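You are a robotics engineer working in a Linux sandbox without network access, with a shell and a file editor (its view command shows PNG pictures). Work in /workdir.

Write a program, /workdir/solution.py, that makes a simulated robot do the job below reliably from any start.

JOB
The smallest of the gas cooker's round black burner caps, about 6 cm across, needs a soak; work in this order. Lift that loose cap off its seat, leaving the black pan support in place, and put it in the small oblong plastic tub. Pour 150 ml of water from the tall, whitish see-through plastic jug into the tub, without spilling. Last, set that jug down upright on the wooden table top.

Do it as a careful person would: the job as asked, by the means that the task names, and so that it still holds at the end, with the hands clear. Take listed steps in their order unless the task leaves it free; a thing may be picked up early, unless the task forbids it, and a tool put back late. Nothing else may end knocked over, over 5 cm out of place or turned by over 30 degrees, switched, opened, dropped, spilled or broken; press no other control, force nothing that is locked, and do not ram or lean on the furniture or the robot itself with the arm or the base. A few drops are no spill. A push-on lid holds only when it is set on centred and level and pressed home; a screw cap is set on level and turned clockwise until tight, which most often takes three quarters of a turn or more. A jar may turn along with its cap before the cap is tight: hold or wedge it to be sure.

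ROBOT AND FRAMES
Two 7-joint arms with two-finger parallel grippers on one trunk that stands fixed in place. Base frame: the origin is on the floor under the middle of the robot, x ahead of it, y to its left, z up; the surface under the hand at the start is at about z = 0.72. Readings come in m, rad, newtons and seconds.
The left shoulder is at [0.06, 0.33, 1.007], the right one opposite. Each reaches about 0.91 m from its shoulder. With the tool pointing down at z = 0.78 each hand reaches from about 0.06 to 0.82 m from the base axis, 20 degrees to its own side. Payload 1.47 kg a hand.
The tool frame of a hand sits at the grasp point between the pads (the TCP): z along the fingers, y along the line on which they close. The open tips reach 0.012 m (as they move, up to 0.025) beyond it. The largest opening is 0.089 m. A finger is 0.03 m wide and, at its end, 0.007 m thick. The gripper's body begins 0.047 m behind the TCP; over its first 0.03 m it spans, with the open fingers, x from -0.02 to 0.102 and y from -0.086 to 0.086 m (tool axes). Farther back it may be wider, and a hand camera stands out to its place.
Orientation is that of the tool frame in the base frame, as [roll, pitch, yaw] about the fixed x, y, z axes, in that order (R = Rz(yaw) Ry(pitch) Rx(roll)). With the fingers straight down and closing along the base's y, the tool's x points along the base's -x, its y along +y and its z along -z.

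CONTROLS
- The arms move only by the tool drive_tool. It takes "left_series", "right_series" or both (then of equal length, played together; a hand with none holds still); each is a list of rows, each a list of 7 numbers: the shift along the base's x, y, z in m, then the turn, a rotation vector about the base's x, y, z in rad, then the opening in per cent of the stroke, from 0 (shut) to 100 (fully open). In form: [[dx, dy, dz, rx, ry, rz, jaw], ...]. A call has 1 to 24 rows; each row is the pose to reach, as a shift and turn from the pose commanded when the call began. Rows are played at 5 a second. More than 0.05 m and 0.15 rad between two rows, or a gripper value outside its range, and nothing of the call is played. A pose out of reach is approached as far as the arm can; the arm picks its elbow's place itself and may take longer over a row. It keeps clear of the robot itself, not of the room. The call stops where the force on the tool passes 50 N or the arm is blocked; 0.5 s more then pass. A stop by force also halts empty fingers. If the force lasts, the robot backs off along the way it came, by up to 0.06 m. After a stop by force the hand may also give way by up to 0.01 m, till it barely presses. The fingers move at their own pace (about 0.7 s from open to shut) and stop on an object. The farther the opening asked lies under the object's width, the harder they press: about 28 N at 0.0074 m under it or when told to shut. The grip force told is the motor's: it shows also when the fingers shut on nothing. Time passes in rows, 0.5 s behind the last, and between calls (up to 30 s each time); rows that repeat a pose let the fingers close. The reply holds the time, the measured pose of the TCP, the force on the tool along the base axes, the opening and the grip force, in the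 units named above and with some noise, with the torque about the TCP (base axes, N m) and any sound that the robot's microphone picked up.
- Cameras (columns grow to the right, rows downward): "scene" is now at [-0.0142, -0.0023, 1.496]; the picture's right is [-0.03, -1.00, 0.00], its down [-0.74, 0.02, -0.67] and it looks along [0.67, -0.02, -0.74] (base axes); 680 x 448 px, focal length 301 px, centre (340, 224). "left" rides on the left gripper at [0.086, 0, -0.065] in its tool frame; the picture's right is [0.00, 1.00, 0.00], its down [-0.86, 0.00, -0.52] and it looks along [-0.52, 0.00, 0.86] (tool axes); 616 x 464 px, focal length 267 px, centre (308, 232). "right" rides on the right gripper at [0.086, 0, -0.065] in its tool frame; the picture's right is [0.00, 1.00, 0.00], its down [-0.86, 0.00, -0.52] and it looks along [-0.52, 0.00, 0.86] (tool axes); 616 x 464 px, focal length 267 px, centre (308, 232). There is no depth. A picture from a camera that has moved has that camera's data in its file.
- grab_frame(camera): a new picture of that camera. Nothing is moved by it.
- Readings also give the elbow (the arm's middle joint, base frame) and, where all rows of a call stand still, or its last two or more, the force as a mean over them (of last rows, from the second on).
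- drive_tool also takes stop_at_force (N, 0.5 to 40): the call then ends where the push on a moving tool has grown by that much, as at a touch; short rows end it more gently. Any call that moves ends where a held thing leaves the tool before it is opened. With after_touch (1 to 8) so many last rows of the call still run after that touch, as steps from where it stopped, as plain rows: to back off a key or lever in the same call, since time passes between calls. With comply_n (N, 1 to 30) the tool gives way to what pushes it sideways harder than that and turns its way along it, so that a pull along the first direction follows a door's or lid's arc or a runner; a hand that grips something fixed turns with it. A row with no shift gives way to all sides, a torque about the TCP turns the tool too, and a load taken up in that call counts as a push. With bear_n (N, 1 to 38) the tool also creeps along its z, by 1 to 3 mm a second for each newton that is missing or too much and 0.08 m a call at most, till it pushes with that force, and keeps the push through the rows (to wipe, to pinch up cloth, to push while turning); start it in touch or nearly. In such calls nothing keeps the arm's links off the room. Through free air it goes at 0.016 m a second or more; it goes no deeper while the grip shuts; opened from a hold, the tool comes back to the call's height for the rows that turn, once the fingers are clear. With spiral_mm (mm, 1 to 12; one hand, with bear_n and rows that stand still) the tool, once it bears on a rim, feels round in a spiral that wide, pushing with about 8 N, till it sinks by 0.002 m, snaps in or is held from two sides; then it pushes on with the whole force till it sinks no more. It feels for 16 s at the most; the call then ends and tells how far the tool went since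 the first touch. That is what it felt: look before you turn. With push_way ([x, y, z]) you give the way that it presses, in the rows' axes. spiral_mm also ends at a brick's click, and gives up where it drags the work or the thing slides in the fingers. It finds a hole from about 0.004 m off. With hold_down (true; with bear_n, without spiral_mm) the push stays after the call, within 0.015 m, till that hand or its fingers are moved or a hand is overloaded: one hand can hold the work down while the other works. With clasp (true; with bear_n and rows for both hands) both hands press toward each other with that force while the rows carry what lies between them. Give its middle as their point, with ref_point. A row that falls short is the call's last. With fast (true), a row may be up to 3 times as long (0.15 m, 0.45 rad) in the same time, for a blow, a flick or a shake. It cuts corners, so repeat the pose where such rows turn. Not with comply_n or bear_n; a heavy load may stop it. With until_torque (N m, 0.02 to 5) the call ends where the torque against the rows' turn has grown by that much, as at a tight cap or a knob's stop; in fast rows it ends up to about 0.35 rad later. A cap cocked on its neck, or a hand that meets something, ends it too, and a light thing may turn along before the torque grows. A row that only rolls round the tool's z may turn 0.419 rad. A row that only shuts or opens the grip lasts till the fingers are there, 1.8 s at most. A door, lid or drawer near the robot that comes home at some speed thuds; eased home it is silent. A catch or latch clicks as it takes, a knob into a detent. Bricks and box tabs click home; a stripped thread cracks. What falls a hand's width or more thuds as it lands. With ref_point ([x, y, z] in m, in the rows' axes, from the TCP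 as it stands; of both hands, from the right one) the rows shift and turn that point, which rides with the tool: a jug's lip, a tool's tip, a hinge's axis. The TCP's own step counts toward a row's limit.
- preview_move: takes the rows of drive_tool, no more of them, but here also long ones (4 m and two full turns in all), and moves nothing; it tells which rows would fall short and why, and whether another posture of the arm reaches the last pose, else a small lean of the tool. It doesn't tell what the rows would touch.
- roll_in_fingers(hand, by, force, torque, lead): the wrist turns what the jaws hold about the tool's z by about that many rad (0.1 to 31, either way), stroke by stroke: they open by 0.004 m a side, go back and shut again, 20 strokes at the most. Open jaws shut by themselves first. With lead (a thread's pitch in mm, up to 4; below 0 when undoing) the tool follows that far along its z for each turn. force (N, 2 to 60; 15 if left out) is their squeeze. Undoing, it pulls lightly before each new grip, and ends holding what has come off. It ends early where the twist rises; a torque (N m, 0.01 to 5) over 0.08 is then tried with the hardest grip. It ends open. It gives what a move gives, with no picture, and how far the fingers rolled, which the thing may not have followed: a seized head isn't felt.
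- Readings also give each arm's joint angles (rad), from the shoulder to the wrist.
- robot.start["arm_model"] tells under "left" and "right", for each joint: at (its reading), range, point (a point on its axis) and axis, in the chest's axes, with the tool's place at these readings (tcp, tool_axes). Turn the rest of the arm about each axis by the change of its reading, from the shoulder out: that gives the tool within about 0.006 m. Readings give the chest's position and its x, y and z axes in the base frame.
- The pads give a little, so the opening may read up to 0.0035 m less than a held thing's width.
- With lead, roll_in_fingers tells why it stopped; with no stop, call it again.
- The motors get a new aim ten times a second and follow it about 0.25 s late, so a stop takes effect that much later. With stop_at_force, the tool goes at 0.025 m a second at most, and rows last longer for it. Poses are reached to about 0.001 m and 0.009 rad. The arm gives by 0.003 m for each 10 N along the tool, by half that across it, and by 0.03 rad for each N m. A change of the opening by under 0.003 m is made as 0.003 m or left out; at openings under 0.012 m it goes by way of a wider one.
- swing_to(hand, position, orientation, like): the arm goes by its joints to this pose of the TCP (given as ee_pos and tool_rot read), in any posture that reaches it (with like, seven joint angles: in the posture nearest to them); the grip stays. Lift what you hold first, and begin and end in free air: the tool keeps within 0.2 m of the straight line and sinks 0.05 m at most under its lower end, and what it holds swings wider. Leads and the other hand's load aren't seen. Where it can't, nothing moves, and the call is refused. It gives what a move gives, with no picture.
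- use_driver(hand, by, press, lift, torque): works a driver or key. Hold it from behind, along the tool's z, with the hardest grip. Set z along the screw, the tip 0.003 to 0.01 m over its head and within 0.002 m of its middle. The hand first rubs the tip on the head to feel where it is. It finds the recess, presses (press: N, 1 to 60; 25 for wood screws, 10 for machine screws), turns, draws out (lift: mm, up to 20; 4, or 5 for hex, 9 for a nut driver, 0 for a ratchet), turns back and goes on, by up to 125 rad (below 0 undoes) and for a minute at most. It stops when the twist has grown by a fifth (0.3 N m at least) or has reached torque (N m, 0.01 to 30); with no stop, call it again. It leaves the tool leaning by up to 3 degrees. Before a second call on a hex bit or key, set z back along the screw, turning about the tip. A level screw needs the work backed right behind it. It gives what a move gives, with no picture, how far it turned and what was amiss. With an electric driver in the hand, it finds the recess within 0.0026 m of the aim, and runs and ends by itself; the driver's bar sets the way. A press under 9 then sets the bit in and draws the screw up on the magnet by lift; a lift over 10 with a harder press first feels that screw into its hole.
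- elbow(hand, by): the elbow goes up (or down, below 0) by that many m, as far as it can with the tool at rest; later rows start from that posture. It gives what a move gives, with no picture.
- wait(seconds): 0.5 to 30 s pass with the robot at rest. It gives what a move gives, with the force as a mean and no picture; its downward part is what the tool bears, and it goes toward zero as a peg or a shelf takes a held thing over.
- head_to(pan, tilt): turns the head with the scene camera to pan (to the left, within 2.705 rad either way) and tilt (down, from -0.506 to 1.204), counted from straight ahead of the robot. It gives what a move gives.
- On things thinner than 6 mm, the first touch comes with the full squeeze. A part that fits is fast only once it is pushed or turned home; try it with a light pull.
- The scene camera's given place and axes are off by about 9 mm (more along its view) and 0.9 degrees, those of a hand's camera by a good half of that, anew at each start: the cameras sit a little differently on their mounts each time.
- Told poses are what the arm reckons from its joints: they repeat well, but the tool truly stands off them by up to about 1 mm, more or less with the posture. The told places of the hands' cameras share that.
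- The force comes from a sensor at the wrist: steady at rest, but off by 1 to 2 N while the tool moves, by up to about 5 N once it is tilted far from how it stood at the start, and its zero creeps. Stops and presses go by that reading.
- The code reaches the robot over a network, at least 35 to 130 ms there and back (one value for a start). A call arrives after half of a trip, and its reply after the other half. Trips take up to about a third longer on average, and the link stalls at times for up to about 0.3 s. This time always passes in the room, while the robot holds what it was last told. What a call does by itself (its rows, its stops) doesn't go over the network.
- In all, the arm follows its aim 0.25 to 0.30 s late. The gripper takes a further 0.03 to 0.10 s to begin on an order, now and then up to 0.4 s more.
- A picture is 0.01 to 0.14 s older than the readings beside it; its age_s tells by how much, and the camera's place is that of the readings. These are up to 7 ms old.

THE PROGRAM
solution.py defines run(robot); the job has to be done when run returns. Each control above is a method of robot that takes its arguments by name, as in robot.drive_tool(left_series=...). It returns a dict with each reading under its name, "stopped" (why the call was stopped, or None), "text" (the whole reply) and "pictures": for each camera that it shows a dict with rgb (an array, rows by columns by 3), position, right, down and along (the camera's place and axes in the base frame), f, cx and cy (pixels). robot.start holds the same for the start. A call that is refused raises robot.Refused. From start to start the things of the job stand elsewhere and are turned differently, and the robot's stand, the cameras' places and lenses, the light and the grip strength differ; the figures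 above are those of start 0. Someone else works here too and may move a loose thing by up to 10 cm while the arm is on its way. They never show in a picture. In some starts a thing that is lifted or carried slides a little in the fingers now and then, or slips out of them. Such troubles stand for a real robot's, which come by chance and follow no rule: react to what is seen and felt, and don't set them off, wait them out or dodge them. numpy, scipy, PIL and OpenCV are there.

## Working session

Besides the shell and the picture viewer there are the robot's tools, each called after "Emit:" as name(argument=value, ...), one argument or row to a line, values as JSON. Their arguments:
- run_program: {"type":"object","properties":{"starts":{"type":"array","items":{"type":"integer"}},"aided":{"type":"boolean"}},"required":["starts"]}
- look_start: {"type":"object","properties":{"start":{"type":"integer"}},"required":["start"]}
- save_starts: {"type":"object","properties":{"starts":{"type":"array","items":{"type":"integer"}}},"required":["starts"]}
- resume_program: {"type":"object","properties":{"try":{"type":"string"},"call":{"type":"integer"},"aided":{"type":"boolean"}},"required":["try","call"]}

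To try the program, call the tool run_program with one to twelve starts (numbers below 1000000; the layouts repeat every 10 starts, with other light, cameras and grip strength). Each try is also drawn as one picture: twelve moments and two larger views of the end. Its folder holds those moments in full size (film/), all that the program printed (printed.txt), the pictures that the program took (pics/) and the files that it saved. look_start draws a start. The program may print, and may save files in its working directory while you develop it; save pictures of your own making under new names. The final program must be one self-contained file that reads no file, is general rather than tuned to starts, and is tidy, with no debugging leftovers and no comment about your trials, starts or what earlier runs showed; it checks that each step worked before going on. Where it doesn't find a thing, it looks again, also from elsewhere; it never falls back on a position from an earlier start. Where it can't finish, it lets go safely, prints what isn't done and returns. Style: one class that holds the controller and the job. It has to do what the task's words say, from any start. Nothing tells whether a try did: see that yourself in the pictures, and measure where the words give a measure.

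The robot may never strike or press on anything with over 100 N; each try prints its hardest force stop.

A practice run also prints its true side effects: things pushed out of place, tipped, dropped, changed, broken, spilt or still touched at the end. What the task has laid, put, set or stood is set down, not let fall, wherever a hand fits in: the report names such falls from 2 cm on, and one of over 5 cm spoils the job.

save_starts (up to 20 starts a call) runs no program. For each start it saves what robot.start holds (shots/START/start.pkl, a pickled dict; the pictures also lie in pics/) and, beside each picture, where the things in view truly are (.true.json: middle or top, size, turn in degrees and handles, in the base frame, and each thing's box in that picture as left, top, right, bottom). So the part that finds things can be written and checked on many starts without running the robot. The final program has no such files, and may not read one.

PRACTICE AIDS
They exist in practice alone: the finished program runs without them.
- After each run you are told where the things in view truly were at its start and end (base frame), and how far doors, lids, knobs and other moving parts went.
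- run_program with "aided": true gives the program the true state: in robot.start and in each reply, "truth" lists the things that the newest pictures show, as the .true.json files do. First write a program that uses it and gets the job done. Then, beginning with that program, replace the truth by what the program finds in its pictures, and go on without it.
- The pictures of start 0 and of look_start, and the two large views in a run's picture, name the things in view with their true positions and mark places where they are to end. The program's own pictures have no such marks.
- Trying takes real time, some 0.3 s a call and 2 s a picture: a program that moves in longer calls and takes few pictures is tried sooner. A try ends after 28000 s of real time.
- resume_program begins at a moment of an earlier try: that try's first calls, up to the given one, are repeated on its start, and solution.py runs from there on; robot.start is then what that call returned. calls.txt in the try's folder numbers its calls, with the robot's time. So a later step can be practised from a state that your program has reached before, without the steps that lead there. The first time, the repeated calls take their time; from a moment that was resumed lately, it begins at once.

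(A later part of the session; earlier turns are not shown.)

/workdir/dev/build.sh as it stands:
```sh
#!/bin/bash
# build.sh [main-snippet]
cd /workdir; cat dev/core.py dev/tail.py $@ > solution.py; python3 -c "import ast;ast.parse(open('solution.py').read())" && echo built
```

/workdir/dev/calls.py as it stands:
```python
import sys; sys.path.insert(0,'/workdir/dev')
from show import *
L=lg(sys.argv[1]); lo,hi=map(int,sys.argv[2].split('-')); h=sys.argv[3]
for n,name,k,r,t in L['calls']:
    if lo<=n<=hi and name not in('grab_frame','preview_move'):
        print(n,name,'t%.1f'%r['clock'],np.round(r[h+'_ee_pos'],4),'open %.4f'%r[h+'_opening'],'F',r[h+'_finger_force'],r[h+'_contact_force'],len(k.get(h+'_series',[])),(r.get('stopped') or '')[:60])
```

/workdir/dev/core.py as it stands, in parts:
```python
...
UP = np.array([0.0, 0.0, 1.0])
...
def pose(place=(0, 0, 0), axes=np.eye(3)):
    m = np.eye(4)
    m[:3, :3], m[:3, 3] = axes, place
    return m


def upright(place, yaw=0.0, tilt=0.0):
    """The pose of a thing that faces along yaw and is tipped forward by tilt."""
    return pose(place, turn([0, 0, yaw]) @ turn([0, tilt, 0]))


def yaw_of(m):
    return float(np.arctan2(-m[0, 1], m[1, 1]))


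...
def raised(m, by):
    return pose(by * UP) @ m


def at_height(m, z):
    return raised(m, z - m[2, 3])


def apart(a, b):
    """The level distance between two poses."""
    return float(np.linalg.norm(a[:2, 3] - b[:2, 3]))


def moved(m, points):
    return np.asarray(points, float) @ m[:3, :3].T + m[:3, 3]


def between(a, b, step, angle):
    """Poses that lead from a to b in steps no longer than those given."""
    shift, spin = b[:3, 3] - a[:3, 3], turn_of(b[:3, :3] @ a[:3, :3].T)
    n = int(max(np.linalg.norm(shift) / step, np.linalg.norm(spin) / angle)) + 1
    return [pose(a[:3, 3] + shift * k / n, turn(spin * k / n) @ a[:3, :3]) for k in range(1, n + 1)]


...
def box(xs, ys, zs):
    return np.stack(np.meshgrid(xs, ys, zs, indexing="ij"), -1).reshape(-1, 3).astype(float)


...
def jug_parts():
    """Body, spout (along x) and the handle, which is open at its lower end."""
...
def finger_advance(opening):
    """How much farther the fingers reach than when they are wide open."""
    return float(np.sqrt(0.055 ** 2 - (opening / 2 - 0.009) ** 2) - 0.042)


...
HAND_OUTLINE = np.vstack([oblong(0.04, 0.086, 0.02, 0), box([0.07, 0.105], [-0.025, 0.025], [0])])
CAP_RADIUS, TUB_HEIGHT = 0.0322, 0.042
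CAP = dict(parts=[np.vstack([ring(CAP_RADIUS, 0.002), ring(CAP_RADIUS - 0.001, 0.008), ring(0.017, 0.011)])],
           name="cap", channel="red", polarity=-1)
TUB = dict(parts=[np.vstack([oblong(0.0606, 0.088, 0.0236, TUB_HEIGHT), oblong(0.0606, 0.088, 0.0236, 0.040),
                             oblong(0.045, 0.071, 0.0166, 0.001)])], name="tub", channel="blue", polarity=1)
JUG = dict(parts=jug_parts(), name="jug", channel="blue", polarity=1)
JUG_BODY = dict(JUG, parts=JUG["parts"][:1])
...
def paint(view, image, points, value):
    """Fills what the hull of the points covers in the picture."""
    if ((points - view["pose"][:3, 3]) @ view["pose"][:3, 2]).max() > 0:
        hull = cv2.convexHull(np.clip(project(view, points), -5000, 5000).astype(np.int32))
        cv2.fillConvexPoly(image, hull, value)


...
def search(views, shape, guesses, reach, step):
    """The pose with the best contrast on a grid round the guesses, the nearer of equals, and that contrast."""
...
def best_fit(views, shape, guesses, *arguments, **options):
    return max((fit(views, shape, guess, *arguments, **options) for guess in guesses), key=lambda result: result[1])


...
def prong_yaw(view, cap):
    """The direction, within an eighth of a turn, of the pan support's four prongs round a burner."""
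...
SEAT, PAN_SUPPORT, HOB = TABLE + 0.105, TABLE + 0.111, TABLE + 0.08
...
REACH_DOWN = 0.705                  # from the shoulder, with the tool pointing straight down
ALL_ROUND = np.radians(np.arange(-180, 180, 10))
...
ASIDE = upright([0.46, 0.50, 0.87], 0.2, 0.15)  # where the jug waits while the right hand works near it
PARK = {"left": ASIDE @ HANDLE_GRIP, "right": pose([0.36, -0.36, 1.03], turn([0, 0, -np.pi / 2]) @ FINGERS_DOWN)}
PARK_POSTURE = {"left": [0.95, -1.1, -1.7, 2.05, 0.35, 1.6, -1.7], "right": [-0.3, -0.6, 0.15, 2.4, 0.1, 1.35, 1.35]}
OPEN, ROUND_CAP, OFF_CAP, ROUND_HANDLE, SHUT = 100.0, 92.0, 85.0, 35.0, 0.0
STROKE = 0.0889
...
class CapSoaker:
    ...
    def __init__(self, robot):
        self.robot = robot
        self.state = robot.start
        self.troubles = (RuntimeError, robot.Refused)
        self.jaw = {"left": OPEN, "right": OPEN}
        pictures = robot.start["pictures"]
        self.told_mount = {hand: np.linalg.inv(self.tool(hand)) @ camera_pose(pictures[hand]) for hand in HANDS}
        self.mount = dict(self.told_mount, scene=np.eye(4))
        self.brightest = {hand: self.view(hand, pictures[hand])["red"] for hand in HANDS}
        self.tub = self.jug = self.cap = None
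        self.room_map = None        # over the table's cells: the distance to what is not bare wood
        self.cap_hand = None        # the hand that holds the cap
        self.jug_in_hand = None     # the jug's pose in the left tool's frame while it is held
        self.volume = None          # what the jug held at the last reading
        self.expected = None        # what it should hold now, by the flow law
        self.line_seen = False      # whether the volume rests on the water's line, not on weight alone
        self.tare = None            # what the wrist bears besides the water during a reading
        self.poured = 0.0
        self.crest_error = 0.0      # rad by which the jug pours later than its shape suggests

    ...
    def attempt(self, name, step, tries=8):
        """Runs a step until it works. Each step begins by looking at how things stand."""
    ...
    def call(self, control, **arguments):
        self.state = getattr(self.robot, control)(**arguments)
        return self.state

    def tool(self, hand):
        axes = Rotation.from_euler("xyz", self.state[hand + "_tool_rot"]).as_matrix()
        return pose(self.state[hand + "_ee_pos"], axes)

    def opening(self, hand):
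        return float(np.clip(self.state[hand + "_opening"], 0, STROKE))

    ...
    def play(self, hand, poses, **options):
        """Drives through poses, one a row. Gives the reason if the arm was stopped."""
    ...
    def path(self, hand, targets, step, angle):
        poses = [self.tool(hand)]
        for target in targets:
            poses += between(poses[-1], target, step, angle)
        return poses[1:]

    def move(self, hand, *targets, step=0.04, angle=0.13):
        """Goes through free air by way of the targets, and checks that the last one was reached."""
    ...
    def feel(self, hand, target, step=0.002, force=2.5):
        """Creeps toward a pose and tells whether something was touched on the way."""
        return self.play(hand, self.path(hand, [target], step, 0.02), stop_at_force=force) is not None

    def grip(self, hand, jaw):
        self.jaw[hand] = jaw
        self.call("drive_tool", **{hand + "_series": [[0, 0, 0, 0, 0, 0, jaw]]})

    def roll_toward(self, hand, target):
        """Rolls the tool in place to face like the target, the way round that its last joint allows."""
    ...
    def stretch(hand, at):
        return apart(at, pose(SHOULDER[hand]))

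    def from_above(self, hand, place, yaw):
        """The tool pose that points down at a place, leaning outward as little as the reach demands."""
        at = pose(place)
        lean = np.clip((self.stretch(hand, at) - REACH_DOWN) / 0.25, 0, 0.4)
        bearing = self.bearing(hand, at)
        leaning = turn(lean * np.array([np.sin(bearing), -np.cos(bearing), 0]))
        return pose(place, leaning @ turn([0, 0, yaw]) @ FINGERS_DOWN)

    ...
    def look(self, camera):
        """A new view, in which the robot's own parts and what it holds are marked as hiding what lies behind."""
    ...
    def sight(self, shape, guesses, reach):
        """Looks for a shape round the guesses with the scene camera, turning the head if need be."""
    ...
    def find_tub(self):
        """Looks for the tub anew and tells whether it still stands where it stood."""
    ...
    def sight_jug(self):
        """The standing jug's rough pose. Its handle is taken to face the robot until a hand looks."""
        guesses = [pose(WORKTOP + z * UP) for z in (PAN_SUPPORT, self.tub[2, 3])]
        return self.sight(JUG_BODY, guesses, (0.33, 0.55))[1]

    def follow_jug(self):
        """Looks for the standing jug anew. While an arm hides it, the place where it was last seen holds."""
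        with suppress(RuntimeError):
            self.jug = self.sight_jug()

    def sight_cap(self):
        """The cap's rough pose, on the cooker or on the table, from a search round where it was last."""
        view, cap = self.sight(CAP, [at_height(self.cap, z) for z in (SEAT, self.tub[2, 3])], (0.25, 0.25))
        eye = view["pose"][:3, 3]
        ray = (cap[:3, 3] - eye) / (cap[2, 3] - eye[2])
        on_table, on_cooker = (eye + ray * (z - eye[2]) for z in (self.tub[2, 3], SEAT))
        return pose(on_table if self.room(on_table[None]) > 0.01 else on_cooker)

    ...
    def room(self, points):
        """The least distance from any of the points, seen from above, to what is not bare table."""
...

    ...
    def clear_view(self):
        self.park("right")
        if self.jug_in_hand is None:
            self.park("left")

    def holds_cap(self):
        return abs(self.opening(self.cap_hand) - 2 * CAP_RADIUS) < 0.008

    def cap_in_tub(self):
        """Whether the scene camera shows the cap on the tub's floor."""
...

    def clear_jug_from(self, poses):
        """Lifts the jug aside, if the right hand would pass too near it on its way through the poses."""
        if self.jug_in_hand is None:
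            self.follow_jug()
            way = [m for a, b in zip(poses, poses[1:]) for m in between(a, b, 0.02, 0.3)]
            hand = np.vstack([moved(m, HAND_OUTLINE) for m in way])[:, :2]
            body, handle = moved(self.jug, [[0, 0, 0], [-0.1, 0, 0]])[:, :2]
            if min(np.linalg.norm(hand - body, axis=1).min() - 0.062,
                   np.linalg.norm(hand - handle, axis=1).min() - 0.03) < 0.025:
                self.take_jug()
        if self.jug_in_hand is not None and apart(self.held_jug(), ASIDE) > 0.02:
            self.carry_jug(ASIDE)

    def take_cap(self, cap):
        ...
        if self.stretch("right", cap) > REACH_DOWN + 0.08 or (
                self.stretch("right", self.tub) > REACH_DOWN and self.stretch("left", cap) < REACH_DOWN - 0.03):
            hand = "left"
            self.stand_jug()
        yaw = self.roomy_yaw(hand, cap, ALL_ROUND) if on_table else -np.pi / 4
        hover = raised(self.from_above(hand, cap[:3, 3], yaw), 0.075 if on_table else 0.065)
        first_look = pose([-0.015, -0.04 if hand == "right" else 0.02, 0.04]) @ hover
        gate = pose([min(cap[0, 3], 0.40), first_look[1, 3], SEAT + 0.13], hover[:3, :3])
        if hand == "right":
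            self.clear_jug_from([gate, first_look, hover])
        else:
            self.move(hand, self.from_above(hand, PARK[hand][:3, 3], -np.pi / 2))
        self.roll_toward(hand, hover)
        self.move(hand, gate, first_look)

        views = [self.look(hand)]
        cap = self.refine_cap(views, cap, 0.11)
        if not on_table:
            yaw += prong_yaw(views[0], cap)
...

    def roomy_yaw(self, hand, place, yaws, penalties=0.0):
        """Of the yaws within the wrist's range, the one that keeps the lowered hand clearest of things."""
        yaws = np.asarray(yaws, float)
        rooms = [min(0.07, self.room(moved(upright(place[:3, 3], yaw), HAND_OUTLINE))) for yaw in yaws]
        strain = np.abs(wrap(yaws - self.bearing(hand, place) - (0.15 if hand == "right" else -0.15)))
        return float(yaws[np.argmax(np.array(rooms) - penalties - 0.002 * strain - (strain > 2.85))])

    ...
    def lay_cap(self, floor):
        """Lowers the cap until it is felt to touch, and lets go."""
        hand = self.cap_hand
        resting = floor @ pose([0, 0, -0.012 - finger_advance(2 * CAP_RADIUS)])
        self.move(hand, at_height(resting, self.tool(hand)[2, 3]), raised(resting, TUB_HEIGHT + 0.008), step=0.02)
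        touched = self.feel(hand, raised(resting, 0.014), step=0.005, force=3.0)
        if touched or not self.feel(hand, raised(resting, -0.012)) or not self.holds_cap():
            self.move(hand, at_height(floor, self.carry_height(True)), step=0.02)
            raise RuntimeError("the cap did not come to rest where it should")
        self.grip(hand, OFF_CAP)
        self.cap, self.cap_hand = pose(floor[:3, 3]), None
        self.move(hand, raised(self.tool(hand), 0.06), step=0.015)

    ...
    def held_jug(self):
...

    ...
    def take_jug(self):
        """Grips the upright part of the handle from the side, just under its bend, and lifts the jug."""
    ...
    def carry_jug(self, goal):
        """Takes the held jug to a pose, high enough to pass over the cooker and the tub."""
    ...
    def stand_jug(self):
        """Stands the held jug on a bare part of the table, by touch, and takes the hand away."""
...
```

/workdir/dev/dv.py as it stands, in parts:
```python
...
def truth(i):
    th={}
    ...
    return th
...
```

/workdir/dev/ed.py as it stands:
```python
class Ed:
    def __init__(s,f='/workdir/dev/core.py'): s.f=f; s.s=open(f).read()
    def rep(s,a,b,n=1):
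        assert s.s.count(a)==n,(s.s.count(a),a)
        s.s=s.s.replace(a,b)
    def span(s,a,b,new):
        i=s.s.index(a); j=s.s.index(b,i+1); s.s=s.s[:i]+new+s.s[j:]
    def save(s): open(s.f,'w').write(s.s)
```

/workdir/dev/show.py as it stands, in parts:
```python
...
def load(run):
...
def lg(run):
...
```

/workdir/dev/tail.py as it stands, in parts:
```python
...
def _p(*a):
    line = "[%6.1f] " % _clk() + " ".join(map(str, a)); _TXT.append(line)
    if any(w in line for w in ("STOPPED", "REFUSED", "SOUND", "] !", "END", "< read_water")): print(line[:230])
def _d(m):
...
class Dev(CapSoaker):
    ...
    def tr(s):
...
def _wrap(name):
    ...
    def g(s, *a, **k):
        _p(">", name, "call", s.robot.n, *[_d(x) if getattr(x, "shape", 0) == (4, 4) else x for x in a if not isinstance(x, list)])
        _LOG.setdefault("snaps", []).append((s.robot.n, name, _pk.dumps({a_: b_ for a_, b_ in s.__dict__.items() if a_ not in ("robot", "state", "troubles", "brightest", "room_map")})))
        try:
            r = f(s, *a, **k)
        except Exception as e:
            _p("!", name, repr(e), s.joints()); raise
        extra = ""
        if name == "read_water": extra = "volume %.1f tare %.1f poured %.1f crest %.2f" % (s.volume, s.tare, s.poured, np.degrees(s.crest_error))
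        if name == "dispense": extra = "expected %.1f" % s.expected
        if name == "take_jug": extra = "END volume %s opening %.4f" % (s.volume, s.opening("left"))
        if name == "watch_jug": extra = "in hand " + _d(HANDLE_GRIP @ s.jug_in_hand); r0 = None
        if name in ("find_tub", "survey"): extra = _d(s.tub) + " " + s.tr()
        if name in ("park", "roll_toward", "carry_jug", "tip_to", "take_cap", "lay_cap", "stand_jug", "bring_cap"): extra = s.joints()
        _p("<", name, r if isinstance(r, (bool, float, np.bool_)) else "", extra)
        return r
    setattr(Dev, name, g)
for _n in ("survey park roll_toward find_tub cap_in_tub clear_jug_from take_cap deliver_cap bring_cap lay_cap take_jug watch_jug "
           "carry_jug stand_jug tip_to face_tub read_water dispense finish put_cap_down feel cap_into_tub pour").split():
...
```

View /workdir/dev/m.png

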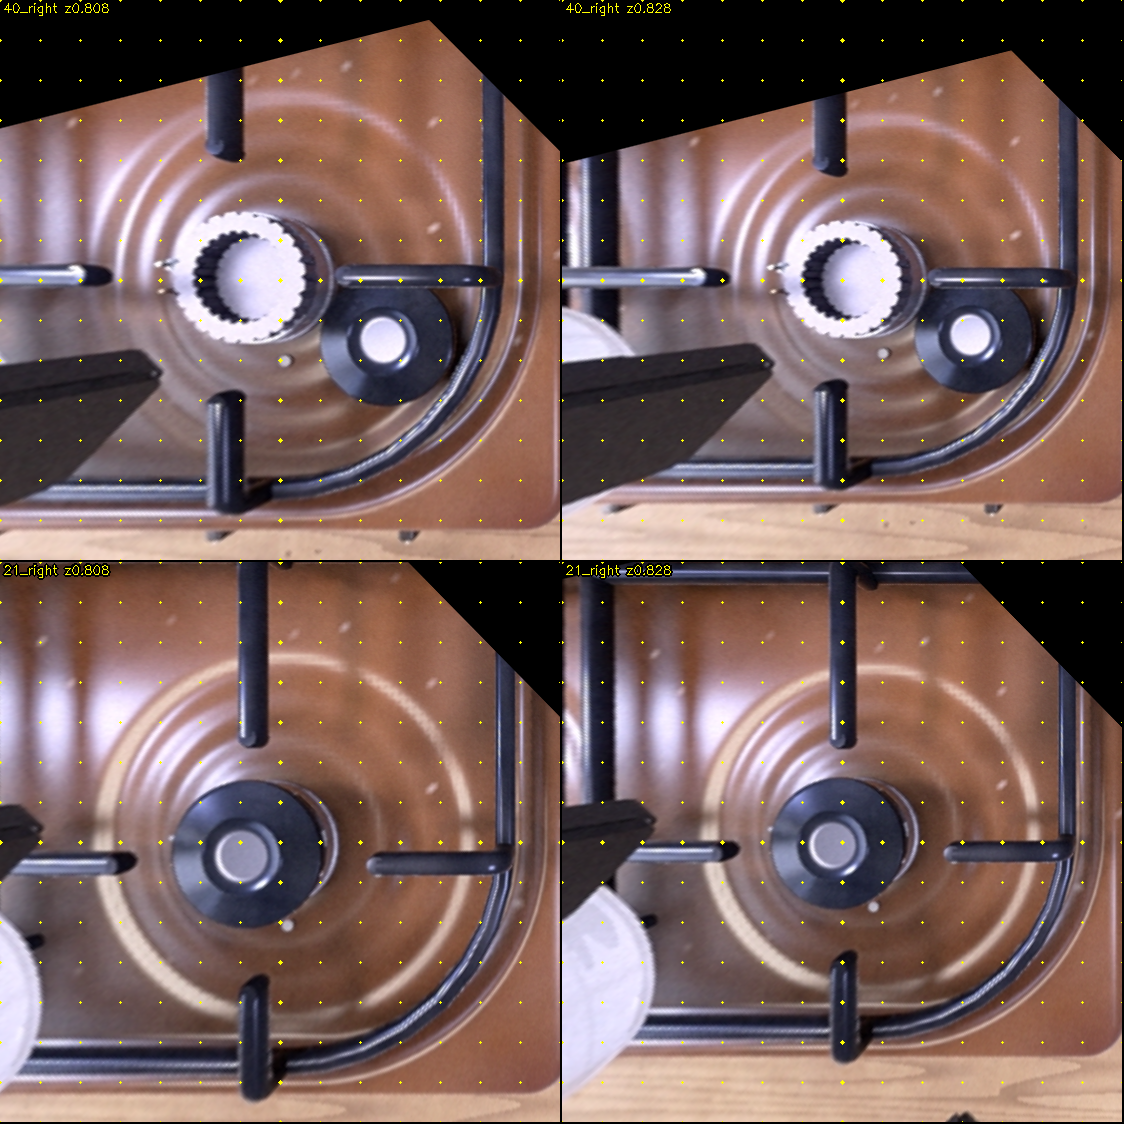

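```bash
cd /workdir && python3 - <<'EOF'
import sys; sys.path.insert(0,'dev')
from ed import Ed
e=Ed()
e.rep('''JUG = dict(parts=jug_parts()''','''PRONGS = [moved(upright(0, k * np.pi / 2), box([0.05, 0.112], [-0.0055, 0.0055], [-0.004, 0.006])) for k in range(4)]
GAP = pose([0.068, 0, -0.019])      # where a cap lies on the hob between two prongs, from the burner's seat
JUG = dict(parts=jug_parts()''')
e.rep("OPEN, ROUND_CAP, OFF_CAP, ROUND_HANDLE, SHUT = 100.0, 92.0, 85.0, 35.0, 0.0","OPEN, ROUND_CAP, CLOSE_TO_CAP, ROUND_HANDLE, SHUT = 100.0, 92.0, 83.0, 35.0, 0.0")
e.rep("self.grip(hand, OFF_CAP)","self.grip(hand, CLOSE_TO_CAP)")
e.rep('''        self.room_map = None ''','''        self.burner = None          # the cap's seat, facing along a prong of the pan support
        self.room_map = None ''')
e.span('''    def clear_jug_from(''','''    def roomy_yaw(''','''    def clear_jug_from(self, hand, poses, margin=0.025):
        """Lifts the jug aside, if the right hand would pass too near it on its way through the poses."""
        if hand == "right" and self.jug_in_hand is None:
            way = [m for a, b in zip(poses, poses[1:]) for m in between(a, b, 0.02, 0.3)]
            points = np.vstack([moved(m, HAND_OUTLINE) for m in way])[:, :2]
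            body, handle = moved(self.jug, [[0, 0, 0], [-0.1, 0, 0]])[:, :2]
            if min(np.linalg.norm(points - body, axis=1).min() - 0.062,
                   np.linalg.norm(points - handle, axis=1).min() - 0.03) < margin:
                self.take_jug()
        if self.jug_in_hand is not None and apart(self.held_jug(), ASIDE) > 0.02:
            self.carry_jug(ASIDE)

    def take_cap(self, cap):
        """Finds the cap from near, wherever it lies, grips it by its rim and lifts it clear of the cooker."""
        self.cap, hand = cap, "right"
        if self.stretch("right", cap) > REACH_DOWN + 0.08 or (
                self.stretch("right", self.tub) > REACH_DOWN and self.stretch("left", cap) < REACH_DOWN - 0.03
                and self.on_table(cap)):
            hand = "left"
            self.stand_jug()
            self.move(hand, self.from_above(hand, PARK[hand][:3, 3], -np.pi / 2))
        self.approach_cap(hand)
        for _ in range(6):
            before = self.cap
            self.hover(hand, self.grasp_pose(hand))
            self.refine_cap(self.look(hand), 0.04)
            if apart(self.cap, before) > 0.006:
                continue
            if not self.between_prongs() or apart(self.cap, self.gap()) < 0.005:
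                break
            self.slide_cap(hand)
        self.close_on_cap(hand)
        if self.on_table(self.cap):
            self.move(hand, at_height(self.tool(hand), self.carry_height(True)), step=0.015)
        else:
            self.leave_cooker(hand)

    def on_table(self, cap):
        return cap[2, 3] < HOB - 0.02

    def between_prongs(self):
        return not self.on_table(self.cap) and self.burner is not None and 0.03 < apart(self.cap, self.burner) < 0.095

    def gap(self):
        """The middle of the gap between two prongs that is nearest to the cap, facing away from the burner."""
        x, y, _ = np.sign(moved(np.linalg.inv(self.burner), self.cap[:3, 3]))
        return self.burner @ upright(0, np.arctan2(y, x)) @ GAP

    def grasp_pose(self, hand):
        """The tool pose at the cap's underside in which the fingers have most room."""
        place, yaw = self.cap[:3, 3], -np.pi / 4
        if self.on_table(self.cap):
            yaw = self.roomy_yaw(hand, self.cap, ALL_ROUND, [self.tub_in_way(yaw) for yaw in ALL_ROUND])
        elif self.burner is not None:
            off_seat, gap = apart(self.cap, self.burner), self.gap()
            yaw = yaw + yaw_of(self.burner) if off_seat < 0.008 else yaw_of(gap) + np.pi / 2 * (off_seat < 0.03)
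            yaw = yaw % np.pi - np.pi
            place = place + 0.005 * gap[:3, 0] * self.between_prongs()
        return self.from_above(hand, place, yaw)

    def tub_in_way(self, yaw):
        """How far the tub reaches into the room that the fingers need beside the cap."""
        fingers = moved(upright(self.cap[:3, 3], yaw), box([-0.016, 0, 0.016], [-0.056, -0.04, 0.04, 0.056], [0]))
        beyond = np.abs(moved(np.linalg.inv(self.tub), fingers)[:, :2]) - TUB["parts"][0].max(0)[:2]
        return 5 * max(0.01 - beyond.max(1).min(), 0)

    def approach_cap(self, hand):
        """Brings the hand over the cap from the robot's side and takes a first look."""
        over = raised(self.grasp_pose(hand), 0.07)
        first_look = pose([-0.015, -0.04 if hand == "right" else 0.02, 0.04]) @ over
        gate = pose([min(over[0, 3], 0.40), first_look[1, 3], SEAT + 0.13], over[:3, :3])
        self.follow_jug()
        self.clear_jug_from(hand, [gate, first_look, over])
        self.roll_toward(hand, over)
        self.move(hand, gate, first_look)
        view = self.look(hand)
        self.refine_cap(view, 0.11)
        if self.burner is None and not self.on_table(self.cap):
            self.burner = upright(self.cap[:3, 3], prong_yaw(view, self.cap))

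    def refine_cap(self, view, reach):
        """Fits the cap in a hand camera's view. Off its seat it may lie lower, and aslant."""
        for prong in PRONGS * (self.burner is not None):
            paint(view, view["clear"], moved(self.burner, prong), 0)
        if self.on_table(self.cap):
            heights, slant = self.tub[2, 3] + np.array([0.0]), 0.01
        else:
            heights, slant = SEAT + np.array([-0.019, -0.01, 0, 0.008]), 0.01 if self.burner is None else 0.1
        near = [search([view], CAP, [at_height(self.cap, z)], [reach, reach, 0], 0.005)[0] for z in heights]
        cap, share = best_fit([view], CAP, near + [self.cap], np.array([0.01] * 3 + [slant, slant, 1e-4]), reach=10)
        if share < 0.5:
            raise RuntimeError("the hand camera does not show the cap")
        self.cap = pose(cap[:3, 3])

    def hover(self, hand, grasp):
        self.clear_jug_from(hand, [self.tool(hand), grasp], 0.012)
        self.roll_toward(hand, grasp)
        self.jaw[hand] = CLOSE_TO_CAP if self.between_prongs() else ROUND_CAP
        self.move(hand, at_height(grasp, grasp[2, 3] + 0.06 if self.on_table(self.cap) else SEAT + 0.06))

    def slide_cap(self, hand):
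        """Slides a cap that lies among the prongs to the middle of their gap, with the shut fingertips on it."""
        shift = (self.gap()[:3, 3] - self.cap[:3, 3]) * [1, 1, 0]
        top = self.cap[:3, 3] + shift * min(0.012 / np.linalg.norm(shift), 1) + 0.011 * UP
        touch = pose(top, self.tool(hand)[:3, :3]) @ pose([0, 0, -0.012 - finger_advance(0)])
        self.grip(hand, SHUT)
        self.move(hand, raised(touch, 0.022), step=0.015)
        if self.feel(hand, raised(touch, -0.02), force=2.0):
            self.play(hand, self.path(hand, [pose(shift) @ self.tool(hand)], 0.002, 0.1), bear_n=4.0)
            self.cap = pose(self.gap()[:3, 3])
        self.move(hand, raised(self.tool(hand), 0.035), step=0.015)

    def close_on_cap(self, hand):
        """Lowers the fingers past the cap's rim, as far as what it lies on lets them, and shuts them."""
        grasp = self.grasp_pose(hand)
        advance = finger_advance(2 * CAP_RADIUS) - finger_advance(self.opening(hand))
        grasp = grasp @ pose([0, 0, 0.006 + CAP_RADIUS * abs(grasp[2, 1]) - 0.012 - finger_advance(2 * CAP_RADIUS)])
        seated = not self.on_table(self.cap) and apart(self.cap, self.burner) < 0.008
        self.move(hand, at_height(grasp, max(grasp[2, 3], 0 if self.on_table(self.cap) else SEAT + 0.014) + 0.018),
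                  step=0.015)
        if self.feel(hand, grasp if seated else raised(grasp, -0.004)):
            if self.tool(hand)[2, 3] > grasp[2, 3] + 0.008:
                raise RuntimeError("the fingers met something beside the cap")
            self.move(hand, raised(self.tool(hand), advance))
        self.grip(hand, SHUT)
        self.cap_hand = hand
        if not self.holds_cap():
            self.cap_hand = None
            self.grip(hand, CLOSE_TO_CAP)
            raise RuntimeError("the fingers did not close on the cap")
        self.move(hand, raised(self.tool(hand), 0.012), step=0.004)

    def leave_cooker(self, hand):
        """Carries the cap off the cooker just above the pan support, along a gap between its prongs."""
        here = at_height(self.tool(hand), self.carry_height(False))
        places = [here[:3, 3]] + [moved(self.burner, [-0.07, -0.07, 0])] * (apart(here, self.burner) < 0.095)
        way = [at_height(pose(place, here[:3, :3]), here[2, 3]) for place in places]
        gate = self.from_above(hand, [0.40, max(way[-1][1, 3], self.burner[1, 3] - 0.04), here[2, 3]], 0)
        self.move(hand, here, step=0.008)
        self.move(hand, *way, pose(gate[:3, 3], here[:3, :3]), step=0.025)

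    def carry_height(self, over_table):
        """The height of the tool that carries the cap just clear of the tub, or of the pan support."""
        return 0.03 + (self.tub[2, 3] + TUB_HEIGHT if over_table else PAN_SUPPORT)

''')
e.rep('''        if hand == "right":
            self.clear_jug_from([start, floor])
''','''        self.follow_jug()
        self.clear_jug_from(hand, [start, floor])
''')
e.rep('''        with suppress(RuntimeError):
            self.jug = self.sight_jug()''','''        if self.jug_in_hand is None:
            with suppress(RuntimeError):
                self.jug = self.sight_jug()''')
e.rep('''        gate = self.from_above(hand, [0.40, max(way[-1][1, 3], self.burner[1, 3] - 0.04), here[2, 3]], 0)
''','''        gate = pose([0.40, max(way[-1][1, 3], self.burner[1, 3] - 0.04), here[2, 3]], here[:3, :3])
''')
e.rep("self.move(hand, *way, pose(gate[:3, 3], here[:3, :3]), step=0.025)","self.move(hand, *way[1:], gate, step=0.025)")
e.rep('''        view, cap = self.sight(CAP, [at_height(self.cap, z) for z in (SEAT, self.tub[2, 3])], (0.25, 0.25))
        eye''','''        view, cap = self.sight(CAP, [at_height(self.cap, z) for z in (SEAT, self.tub[2, 3])], (0.25, 0.25))
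        eye''')
e.save()
t=Ed('/workdir/dev/tail.py')
t.rep('''"brightest", "room_map")})))''','''"brightest", "room_map") and not callable(b_)})))''')
t.rep('''"survey park roll_toward''','''"survey park roll_toward approach_cap refine_cap slide_cap close_on_cap leave_cooker''')
t.rep('''        if name == "dispense":''','''        if name in ("refine_cap", "slide_cap", "close_on_cap"): extra = _d(s.cap) + " " + s.tr()[:48] + " tool %s" % s.tool("right")[:3, 3]
        if name == "dispense":''')
t.rep('''if not isinstance(x, list)])''','''if not isinstance(x, (list, dict))])''')
t.rep('''("STOPPED", "REFUSED", "SOUND", "] !", "END", "< read_water")''','''("STOPPED", "REFUSED", "END")''')
t.rep("print(line[:230])","print(line[:150])")
t.save()
EOF
cat > dev/x_drop.py <<'EOF'

def _main(me):
    """Practice of the recovery: the jaws are opened on the way out, then the program picks the cap up again."""
    rng = np.random.default_rng(int(abs(me.state["left_ee_pos"][0] * 1e4 + me.state["right_ee_pos"][1] * 3e4)))
    me.attempt("survey", me.survey)
    me.take_cap(me.sight_cap())if False else None
    def regain():
        if me.cap_hand and not me.holds_cap():
            me.cap, me.cap_hand = pose(me.tool(me.cap_hand)[:3, 3]), None
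        if me.cap_hand is None:
            me.clear_view(); me.find_tub()
            if me.cap_in_tub(): return
            me.take_cap(me.sight_cap())
    leave0 = me.leave_cooker
    me.leave_cooker = lambda hand: me.move(hand, at_height(me.tool(hand), me.carry_height(False)), step=0.008)
    for cycle in range(4):
        ok = me.attempt("regain", regain, tries=3)
        _p("END cycle", cycle, ok, me.cap_hand)
        if not ok or me.cap_hand != "right" or cycle == 3: break
        h = "right"
        me.move(h, at_height(me.tool(h), me.carry_height(False)), step=0.01)
        start = at_height(me.from_above(h, me.burner[:3, 3], -np.pi / 4), me.carry_height(False))
        mid = pose(moved(me.burner, [-0.07, -0.07, 0]) * [1, 1, 0] + [0, 0, start[2, 3]], start[:3, :3])
        gate = pose([0.40, me.burner[1, 3] - 0.04, start[2, 3]], start[:3, :3])
        try:
            me.move(h, pose(me.tool(h)[:3, 3], start[:3, :3]), mid, start, step=0.025)
        except RuntimeError:
            continue
        poses = me.path(h, [mid, gate], 0.025, 0.13)
        rows = me.rows(h, me.tool(h), poses)
        k = int(rng.integers(0, 6))
        for r in rows[k:]: r[6] = 100.0
        me.call("drive_tool", right_series=rows[:k + 5]); me.jaw[h] = OPEN
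        me.look("scene"); me.look(h)
        t = me.robot.truth["small burner cap"]
        _p("END dropped row", k, (np.array(t["centre"]) - me.burner[:3, 3]).round(3), "tilt", t.get("tilt"))
EOF
sed -i '/if False else None/d' dev/x_drop.py; dev/build.sh dev/x_drop.py && python3 -c "
import sys; sys.path.insert(0,'dev'); import core; print(core.PRONGS[1].round(3)[:2])"; awk 'length>120{print FILENAME": "FNR}' dev/core.py
```

```text
built
[[ 0.006  0.05  -0.004]
 [ 0.006  0.05   0.006]]
```

Emit:
run_program(
  starts=[10,11,15,16,18],
  aided=true,
)

```text
start 10: the program ran to its end; ended at 50 s after 37 calls; force stops 0; side effects: spatula was pushed out of place; burner cap front right is still touched; picture: runs/011_start10/film.png
truly, at the start (base frame, m): small burner cap middle [0.701, -0.112, 0.83], turned 180.0 degrees; clear plastic tub middle [0.382, 0.004, 0.741], turned 163.0 degrees; plastic jug middle [0.62, 0.027, 0.937], turned -4.0 degrees; back left ring knob middle [0.567, 0.085, 0.767], turned to 0.0 degrees (shut 0.0, open 160.0); front left ring knob middle [0.567, 0.195, 0.767], turned to 0.0 degrees (shut 0.0, open 160.0); front right ring knob middle [0.567, -0.16, 0.767], turned to 0.0 degrees (shut 0.0, open 160.0); back right ring knob middle [0.567, -0.05, 0.767], turned to 0.0 degrees (shut 0.0, open 160.0); large burner cap middle [0.708, 0.151, 0.83], turned 180.0 degrees
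truly, at the end (base frame, m): small burner cap middle [0.7, -0.125, 0.847], turned 176.0 degrees; clear plastic tub middle [0.382, 0.004, 0.741], turned 163.0 degrees; plastic jug middle [0.611, 0.047, 0.937], turned 0.0 degrees; front right ring knob middle [0.567, -0.16, 0.767], turned to 0.0 degrees (shut 0.0, open 160.0); back right ring knob middle [0.567, -0.05, 0.767], turned to 0.0 degrees (shut 0.0, open 160.0); pan support middle [0.875, -0.09, 0.828], turned 175.0 degrees; medium burner cap middle [0.96, -0.12, 0.83], turned 180.0 degrees; back left ring knob middle [0.567, 0.085, 0.767], turned to 0.0 degrees (shut 0.0, open 160.0); large burner cap middle [0.708, 0.151, 0.83], turned 180.0 degrees; aluminium pot middle [0.99, -0.127, 0.92], turned 175.0 degrees; pan support middle [0.835, 0.159, 0.828], turned 175.0 degrees; wooden spatula middle [0.936, 0.106, 0.926], turned 61.0 degrees; front left ring knob middle [0.567, 0.195, 0.767], turned to 0.0 degrees (shut 0.0, open 160.0); milk jug middle [0.565, 0.635, 0.77], turned -80.0 degrees; black cooking pot middle [0.965, 0.133, 0.91], turned 175.0 degrees; groundnut paste middle [1.015, 0.089, 0.873]
truly, parts that move: back left ring knob turns from 0 (shut) to 160 (open) degrees: 0 at the start, 0 to 0 on the way, 0 at the end; front left ring knob turns from 0 (shut) to 160 (open) degrees: 0 at the start, 0 to 0 on the way, 0 at the end; front right ring knob turns from 0 (shut) to 160 (open) degrees: 0 at the start, 0 to 0 on the way, 0 at the end; back right ring knob turns from 0 (shut) to 160 (open) degrees: 0 at the start, 0 to 0 on the way, 0 at the end; right table drawer slides from 0 (shut) to 320 (open) mm: -0 at the start, -0 to -0 on the way, -0 at the end
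[  34.5] END cycle 0 True right
[  39.3] END cycle 1 True right
[  44.3] END cycle 2 True right
[  49.5] END cycle 3 True right
[  49.5] END real 102 s cpu 2

start 11: the program ran to its end; ended at 68 s after 72 calls; force stops 2, the hardest at 54 N; side effects: small burner cap was let fall 2 cm into its place; picture: runs/011_start11/film.png
truly, at the start (base frame, m): small burner cap middle [0.701, -0.062, 0.83], turned 180.0 degrees; clear plastic tub middle [0.285, 0.04, 0.741], turned -142.0 degrees; plastic jug middle [0.62, 0.077, 0.937], turned -4.0 degrees; front left ring knob middle [0.567, 0.245, 0.767], turned to 0.0 degrees (shut 0.0, open 160.0); back left ring knob middle [0.567, 0.135, 0.767], turned to 0.0 degrees (shut 0.0, open 160.0); front right ring knob middle [0.567, -0.11, 0.767], turned to 0.0 degrees (shut 0.0, open 160.0); large burner cap middle [0.708, 0.201, 0.83], turned 180.0 degrees; back right ring knob middle [0.567, 0.0, 0.767], turned to 0.0 degrees (shut 0.0, open 160.0)
truly, at the end (base frame, m): small burner cap middle [0.639, -0.117, 0.823], turned -178.0 degrees; clear plastic tub middle [0.285, 0.04, 0.741], turned -142.0 degrees; plastic jug middle [0.624, 0.094, 0.937], turned -3.0 degrees; milk jug middle [0.565, 0.685, 0.77], turned -80.0 degrees; bowl of boiled managu middle [0.655, 0.5, 0.76], turned 180.0 degrees; oven mitt middle [0.655, -0.627, 0.954]; front left ring knob middle [0.567, 0.245, 0.767], turned to 0.0 degrees (shut 0.0, open 160.0); front right ring knob middle [0.567, -0.11, 0.767], turned to 0.0 degrees (shut 0.0, open 160.0); right table drawer middle [0.434, 0.53, 0.616], slid to -0.0 (shut 0.0, open 0.32)
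truly, parts that move: front left ring knob turns from 0 (shut) to 160 (open) degrees: 0 at the start, 0 to 0 on the way, 0 at the end; back left ring knob turns from 0 (shut) to 160 (open) degrees: 0 at the start, 0 to 0 on the way, 0 at the end; front right ring knob turns from 0 (shut) to 160 (open) degrees: 0 at the start, 0 to 0 on the way, 0 at the end; back right ring knob turns from 0 (shut) to 160 (open) degrees: 0 at the start, 0 to 0 on the way, 0 at the end; right table drawer slides from 0 (shut) to 320 (open) mm: -0 at the start, -0 to -0 on the way, -0 at the end
[  32.4] END cycle 0 True right
[  36.0] STOPPED 31 drive_tool stopped in row 2 (right hand): the force on the tool passed its limit at 51 N (the readings are from after the stop); t
[  37.2] END cycle 1 True right
[  41.0] STOPPED 34 drive_tool stopped in row 2 (right hand): the force on the tool passed its limit at 54 N (the readings are from after the stop); t
[  42.0] END cycle 2 True right
[  47.9] END dropped row 3 [-0.062 -0.055 -0.003] tilt 28
Trouble in regain: the scene camera does not show the cap
Trouble in regain: the scene camera does not show the cap
Trouble in regain: the scene camera does not show the cap
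[  68.0] END cycle 3 False None
[  68.0] END real 145 s cpu 3

start 15: the program ran to its end; ended at 64 s after 69 calls; force stops 1, the hardest at 54 N; side effects: none; picture: runs/011_start15/film.png
truly, at the start (base frame, m): small burner cap middle [0.701, -0.062, 0.83], turned 180.0 degrees; clear plastic tub middle [0.273, -0.133, 0.741], turned -26.0 degrees; plastic jug middle [0.62, 0.077, 0.937], turned -4.0 degrees; back right ring knob middle [0.567, 0.0, 0.767], turned to 0.0 degrees (shut 0.0, open 160.0); back left ring knob middle [0.567, 0.135, 0.767], turned to 0.0 degrees (shut 0.0, open 160.0); front right ring knob middle [0.567, -0.11, 0.767], turned to 0.0 degrees (shut 0.0, open 160.0); front left ring knob middle [0.567, 0.245, 0.767], turned to 0.0 degrees (shut 0.0, open 160.0)
truly, at the end (base frame, m): small burner cap middle [0.635, -0.114, 0.823], turned -162.0 degrees; clear plastic tub middle [0.273, -0.133, 0.741], turned -26.0 degrees; plastic jug middle [0.624, 0.092, 0.937], turned -2.0 degrees; milk jug middle [0.565, 0.685, 0.77], turned -80.0 degrees; bowl of boiled managu middle [0.655, 0.5, 0.76], turned 180.0 degrees; oven mitt middle [0.655, -0.627, 0.954]; front left ring knob middle [0.567, 0.245, 0.767], turned to 0.0 degrees (shut 0.0, open 160.0); front right ring knob middle [0.567, -0.11, 0.767], turned to 0.0 degrees (shut 0.0, open 160.0); right table drawer middle [0.434, 0.53, 0.616], slid to -0.0 (shut 0.0, open 0.32)
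truly, parts that move: back right ring knob turns from 0 (shut) to 160 (open) degrees: 0 at the start, 0 to 0 on the way, 0 at the end; back left ring knob turns from 0 (shut) to 160 (open) degrees: 0 at the start, 0 to 0 on the way, 0 at the end; front right ring knob turns from 0 (shut) to 160 (open) degrees: 0 at the start, 0 to 0 on the way, 0 at the end; front left ring knob turns from 0 (shut) to 160 (open) degrees: 0 at the start, 0 to 0 on the way, 0 at the end; right table drawer slides from 0 (shut) to 320 (open) mm: -0 at the start, -0 to -0 on the way, -0 at the end
[  32.7] END cycle 0 True right
[  36.2] STOPPED 31 drive_tool stopped in row 2 (right hand): the force on the tool passed its limit at 54 N (the readings are from after the stop); t
[  37.3] END cycle 1 True right
[  43.5] END dropped row 4 [-0.065 -0.052 -0.003] tilt 29
Trouble in regain: the scene camera does not show the cap
Trouble in regain: the scene camera does not show the cap
Trouble in regain: the scene camera does not show the cap
[  63.6] END cycle 2 False None
[  63.6] END real 132 s cpu 4

start 16: the program ran to its end; ended at 61 s after 66 calls; force stops 0; side effects: none; picture: runs/011_start16/film.png
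truly, at the start (base frame, m): small burner cap middle [0.751, -0.062, 0.83], turned 180.0 degrees; clear plastic tub middle [0.494, 0.083, 0.741], turned 45.0 degrees; plastic jug middle [0.67, 0.077, 0.937], turned -4.0 degrees; front right ring knob middle [0.617, -0.11, 0.767], turned to 0.0 degrees (shut 0.0, open 160.0)
truly, at the end (base frame, m): small burner cap middle [0.73, -0.114, 0.82], turned 136.0 degrees; clear plastic tub middle [0.494, 0.083, 0.741], turned 45.0 degrees; plastic jug middle [0.67, 0.077, 0.937], turned -4.0 degrees; milk jug middle [0.615, 0.685, 0.77], turned -80.0 degrees; bowl of boiled managu middle [0.705, 0.5, 0.76], turned 180.0 degrees; right table drawer middle [0.484, 0.53, 0.616], slid to -0.0 (shut 0.0, open 0.32); front left ring knob middle [0.617, 0.245, 0.767], turned to 0.0 degrees (shut 0.0, open 160.0); oven mitt middle [0.705, -0.627, 0.954]; front right ring knob middle [0.617, -0.11, 0.767], turned to 0.0 degrees (shut 0.0, open 160.0)
truly, parts that move: front right ring knob turns from 0 (shut) to 160 (open) degrees: 0 at the start, 0 to 0 on the way, 0 at the end; right table drawer slides from 0 (shut) to 320 (open) mm: -0 at the start, -0 to -0 on the way, -0 at the end; front left ring knob turns from 0 (shut) to 160 (open) degrees: 0 at the start, 0 to 0 on the way, 0 at the end; back right ring knob turns from 0 (shut) to 160 (open) degrees: 0 at the start, 0 to 0 on the way, 0 at the end; back left ring knob turns from 0 (shut) to 160 (open) degrees: 0 at the start, 0 to 0 on the way, 0 at the end
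[  33.8] END cycle 0 True right
[  39.4] END dropped row 1 [-0.021 -0.052 -0.006] tilt 23
Trouble in regain: the scene camera does not show the cap
Trouble in regain: the scene camera does not show the cap
Trouble in regain: the scene camera does not show the cap
[  61.1] END cycle 1 False None
[  61.1] END real 103 s cpu 4

start 18: the program ran to its end; ended at 82 s after 72 calls; force stops 0; side effects: pan support right is still touched; small burner cap was let fall 3 cm into its place; picture: runs/011_start18/film.png
truly, at the start (base frame, m): small burner cap middle [0.701, -0.062, 0.83], turned 180.0 degrees; clear plastic tub middle [0.378, -0.048, 0.741], turned 116.0 degrees; plastic jug middle [0.62, 0.077, 0.937], turned -4.0 degrees; back left ring knob middle [0.567, 0.135, 0.767], turned to 0.0 degrees (shut 0.0, open 160.0); back right ring knob middle [0.567, 0.0, 0.767], turned to 0.0 degrees (shut 0.0, open 160.0); front right ring knob middle [0.567, -0.11, 0.767], turned to 0.0 degrees (shut 0.0, open 160.0); front left ring knob middle [0.567, 0.245, 0.767], turned to 0.0 degrees (shut 0.0, open 160.0)
truly, at the end (base frame, m): small burner cap middle [0.655, -0.112, 0.811], turned 75.0 degrees; clear plastic tub middle [0.378, -0.048, 0.741], turned 116.0 degrees; plastic jug middle [0.575, 0.072, 0.937], turned -17.0 degrees; front right ring knob middle [0.567, -0.11, 0.767], turned to 0.0 degrees (shut 0.0, open 160.0); pan support middle [0.807, -0.063, 0.828], turned -174.0 degrees; back right ring knob middle [0.567, 0.0, 0.767], turned to 0.0 degrees (shut 0.0, open 160.0); aluminium pot middle [0.927, -0.075, 0.92], turned -173.0 degrees; back left ring knob middle [0.567, 0.135, 0.767], turned to 0.0 degrees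 (shut 0.0, open 160.0); large burner cap middle [0.708, 0.201, 0.83], turned 180.0 degrees; wooden spatula middle [0.913, 0.117, 0.946], turned 64.0 degrees; pan support middle [0.841, 0.205, 0.828], turned 180.0 degrees; front left ring knob middle [0.567, 0.245, 0.767], turned to 0.0 degrees (shut 0.0, open 160.0); milk jug middle [0.565, 0.685, 0.77], turned -80.0 degrees; bowl of boiled managu middle [0.655, 0.5, 0.76], turned 180.0 degrees; right table drawer middle [0.434, 0.53, 0.616], slid to -0.0 (shut 0.0, open 0.32); black cooking pot middle [0.973, 0.191, 0.91], turned 180.0 degrees
truly, parts that move: back left ring knob turns from 0 (shut) to 160 (open) degrees: 0 at the start, 0 to 0 on the way, 0 at the end; back right ring knob turns from 0 (shut) to 160 (open) degrees: 0 at the start, 0 to 0 on the way, 0 at the end; front right ring knob turns from 0 (shut) to 160 (open) degrees: 0 at the start, 0 to 0 on the way, 0 at the end; front left ring knob turns from 0 (shut) to 160 (open) degrees: 0 at the start, 0 to 0 on the way, 0 at the end; right table drawer slides from 0 (shut) to 320 (open) mm: -0 at the start, -0 to -0 on the way, -0 at the end
[  33.0] END cycle 0 True right
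[  38.7] END dropped row 3 [-0.04  -0.052 -0.016] tilt 180
Trouble in regain: the right hand fell short of its aim
[  65.1] STOPPED 57 drive_tool stopped in row 3 (right hand): the held thing left the tool; the commanded pose is now the measured one [0.1, 0.4, 0.2]
Trouble in regain: the right arm was stopped: stopped in row 3 (right hand): the held thing left the tool; the commanded pose is now the measured one
Trouble in regain: the right hand fell short of its aim
[  82.2] END cycle 1 False None
[  82.2] END real 191 s cpu 4
```

```bash
cd /workdir && python3 - <<'EOF'
import json,glob
seen=set()
for f in sorted(glob.glob('shots/*/pics/*.true.json'))+sorted(glob.glob('shots/*/*.true.json')):
    d=json.load(open(f)); th=d['things'] if isinstance(d,dict) else d
    for t in th:
        if t['name'] not in seen:
            seen.add(t['name']); print({k:v for k,v in t.items() if k!='box'})
EOF
python3 - <<'EOF'
import sys; sys.path.insert(0,'/workdir/dev')
from show import *
for r in ('11s10','11s18','11s16'):
    L=lg(r)
    for v in L['views'][::-1]:
        t=[ (k,x) for k,x in v['truth'].items() if 'support' in k]
        if t: print(r,v['id'],[{a:b for a,b in x.items() if a!='box'} for k,x in t]); break
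EOF
python3 dev/calls.py 11s11 24-36 right
```

```text
{'name': 'small burner cap', 'centre': [0.701, -0.112, 0.83], 'size': [0.064, 0.064, 0.011], 'yaw': 180.0, 'tilt': 0, 'foot_top_z': [0.825, 0.836]}
{'name': 'clear plastic tub', 'centre': [0.382, 0.004, 0.741], 'size': [0.112, 0.166, 0.042], 'yaw': 163.0, 'tilt': 0, 'foot_top_z': [0.72, 0.762]}
{'name': 'plastic jug', 'centre': [0.62, 0.027, 0.937], 'size': [0.192, 0.124, 0.212], 'yaw': -4.0, 'tilt': 0, 'foot_top_z': [0.831, 1.043]}
{'name': 'back left ring knob', 'centre': [0.567, 0.085, 0.767], 'handles': [[0.559, 0.085, 0.767]], 'moves': 'turns', 'axis': [-1.0, 0.0, 0.0], 'pivot': [0.578, 0.085, 0.767], 'now': 0.0, 'shut_open': [0.0, 160.0]}
{'name': 'front left ring knob', 'centre': [0.567, 0.195, 0.767], 'handles': [[0.559, 0.195, 0.767]], 'moves': 'turns', 'axis': [-1.0, 0.0, 0.0], 'pivot': [0.578, 0.195, 0.767], 'now': 0.0, 'shut_open': [0.0, 160.0]}
{'name': 'back right ring knob', 'centre': [0.567, -0.05, 0.767], 'handles': [[0.559, -0.05, 0.767]], 'moves': 'turns', 'axis': [-1.0, 0.0, 0.0], 'pivot': [0.578, -0.05, 0.767], 'now': 0.0, 'shut_open': [0.0, 160.0]}
{'name': 'large burner cap', 'centre': [0.708, 0.151, 0.83], 'size': [0.104, 0.104, 0.011], 'yaw': 180.0, 'tilt': 0, 'foot_top_z': [0.825, 0.836]}
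{'name': 'front right ring knob', 'centre': [0.567, -0.16, 0.767], 'handles': [[0.559, -0.16, 0.767]], 'moves': 'turns', 'axis': [-1.0, 0.0, 0.0], 'pivot': [0.578, -0.16, 0.767], 'now': 0.0, 'shut_open': [0.0, 160.0]}
{'name': 'work table', 'top': [0.711, 0.69, 0.72], 'size': [0.982, 1.78], 'yaw': -180.0}
{'name': 'oven mitt', 'centre': [0.656, -0.577, 0.954], 'corners': [[0.635, -0.666, 0.95], [0.734, -0.563, 0.972], [0.641, -0.486, 0.974], [0.581, -0.636, 0.947]], 'top_z': 0.982}
{'name': 'purple basin', 'centre': [0.724, -0.803, 0.993], 'size': [0.266, 0.262, 0.116], 'yaw': 180.0, 'tilt': 0, 'foot_top_z': [0.935, 1.051]}
11s10 23_right [{'name': 'pan support', 'centre': [0.841, 0.155, 0.828], 'size': [0.479, 0.243, 0.044], 'yaw': 180.0, 'tilt': 0, 'foot_top_z': [0.806, 0.85]}]
11s18 70_right [{'name': 'pan support', 'centre': [0.841, 0.205, 0.828], 'size': [0.479, 0.243, 0.044], 'yaw': 180.0, 'tilt': 0, 'foot_top_z': [0.806, 0.85]}]
11s16 66_scene [{'name': 'pan support', 'centre': [0.891, 0.205, 0.828], 'size': [0.479, 0.243, 0.044], 'yaw': 180.0, 'tilt': 0, 'foot_top_z': [0.806, 0.85]}]
24 drive_tool t25.4 [ 0.7017 -0.0629  0.8583] open 0.0820 F 0.1 [-0.2, 0.2, -0.1] 3 
25 drive_tool t27.8 [ 0.7005 -0.0626  0.8403] open 0.0820 F 0.1 [0.1, 0.0, -0.2] 9 
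26 drive_tool t29.5 [ 0.7005 -0.0625  0.8406] open 0.0631 F 27.7 [0.0, -0.1, -0.2] 1 
27 drive_tool t31.1 [ 0.7009 -0.0623  0.8523] open 0.0631 F 27.7 [-0.3, -0.1, -1.0] 5 
28 drive_tool t32.4 [ 0.7011 -0.0623  0.8612] open 0.0631 F 27.1 [-0.2, -0.1, -1.1] 3 
29 drive_tool t33.4 [ 0.7011 -0.0624  0.8611] open 0.0631 F 27.7 [-0.2, 0.0, -0.9] 2 
30 drive_tool t36.0 [ 0.7012 -0.0796  0.8594] open 0.0631 F 27.7 [-12.8, -23.7, 4.2] 10 
31 drive_tool t37.2 [ 0.7013 -0.0794  0.8577] open 0.0636 F 28.0 [-5.4, -4.4, 1.6] 2 stopped in row 2 (right hand): the force on the tool passed 
32 drive_tool t38.4 [ 0.7009 -0.08    0.8576] open 0.0636 F 27.9 [-5.1, -4.2, -1.7] 2 
33 drive_tool t41.0 [ 0.7014 -0.0793  0.8627] open 0.0636 F 27.7 [-18.6, -28.0, 6.6] 10 
34 drive_tool t42.0 [ 0.7009 -0.0799  0.8539] open 0.0628 F 25.6 [-5.1, -4.3, -3.4] 2 stopped in row 2 (right hand): the force on the tool passed 
35 drive_tool t43.0 [ 0.7022 -0.0778  0.8651] open 0.0628 F 26.1 [0.0, -0.1, -0.7] 2 
36 drive_tool t45.7 [ 0.701  -0.0624  0.8627] open 0.0628 F 25.0 [-0.3, 0.0, 0.9] 10 
```

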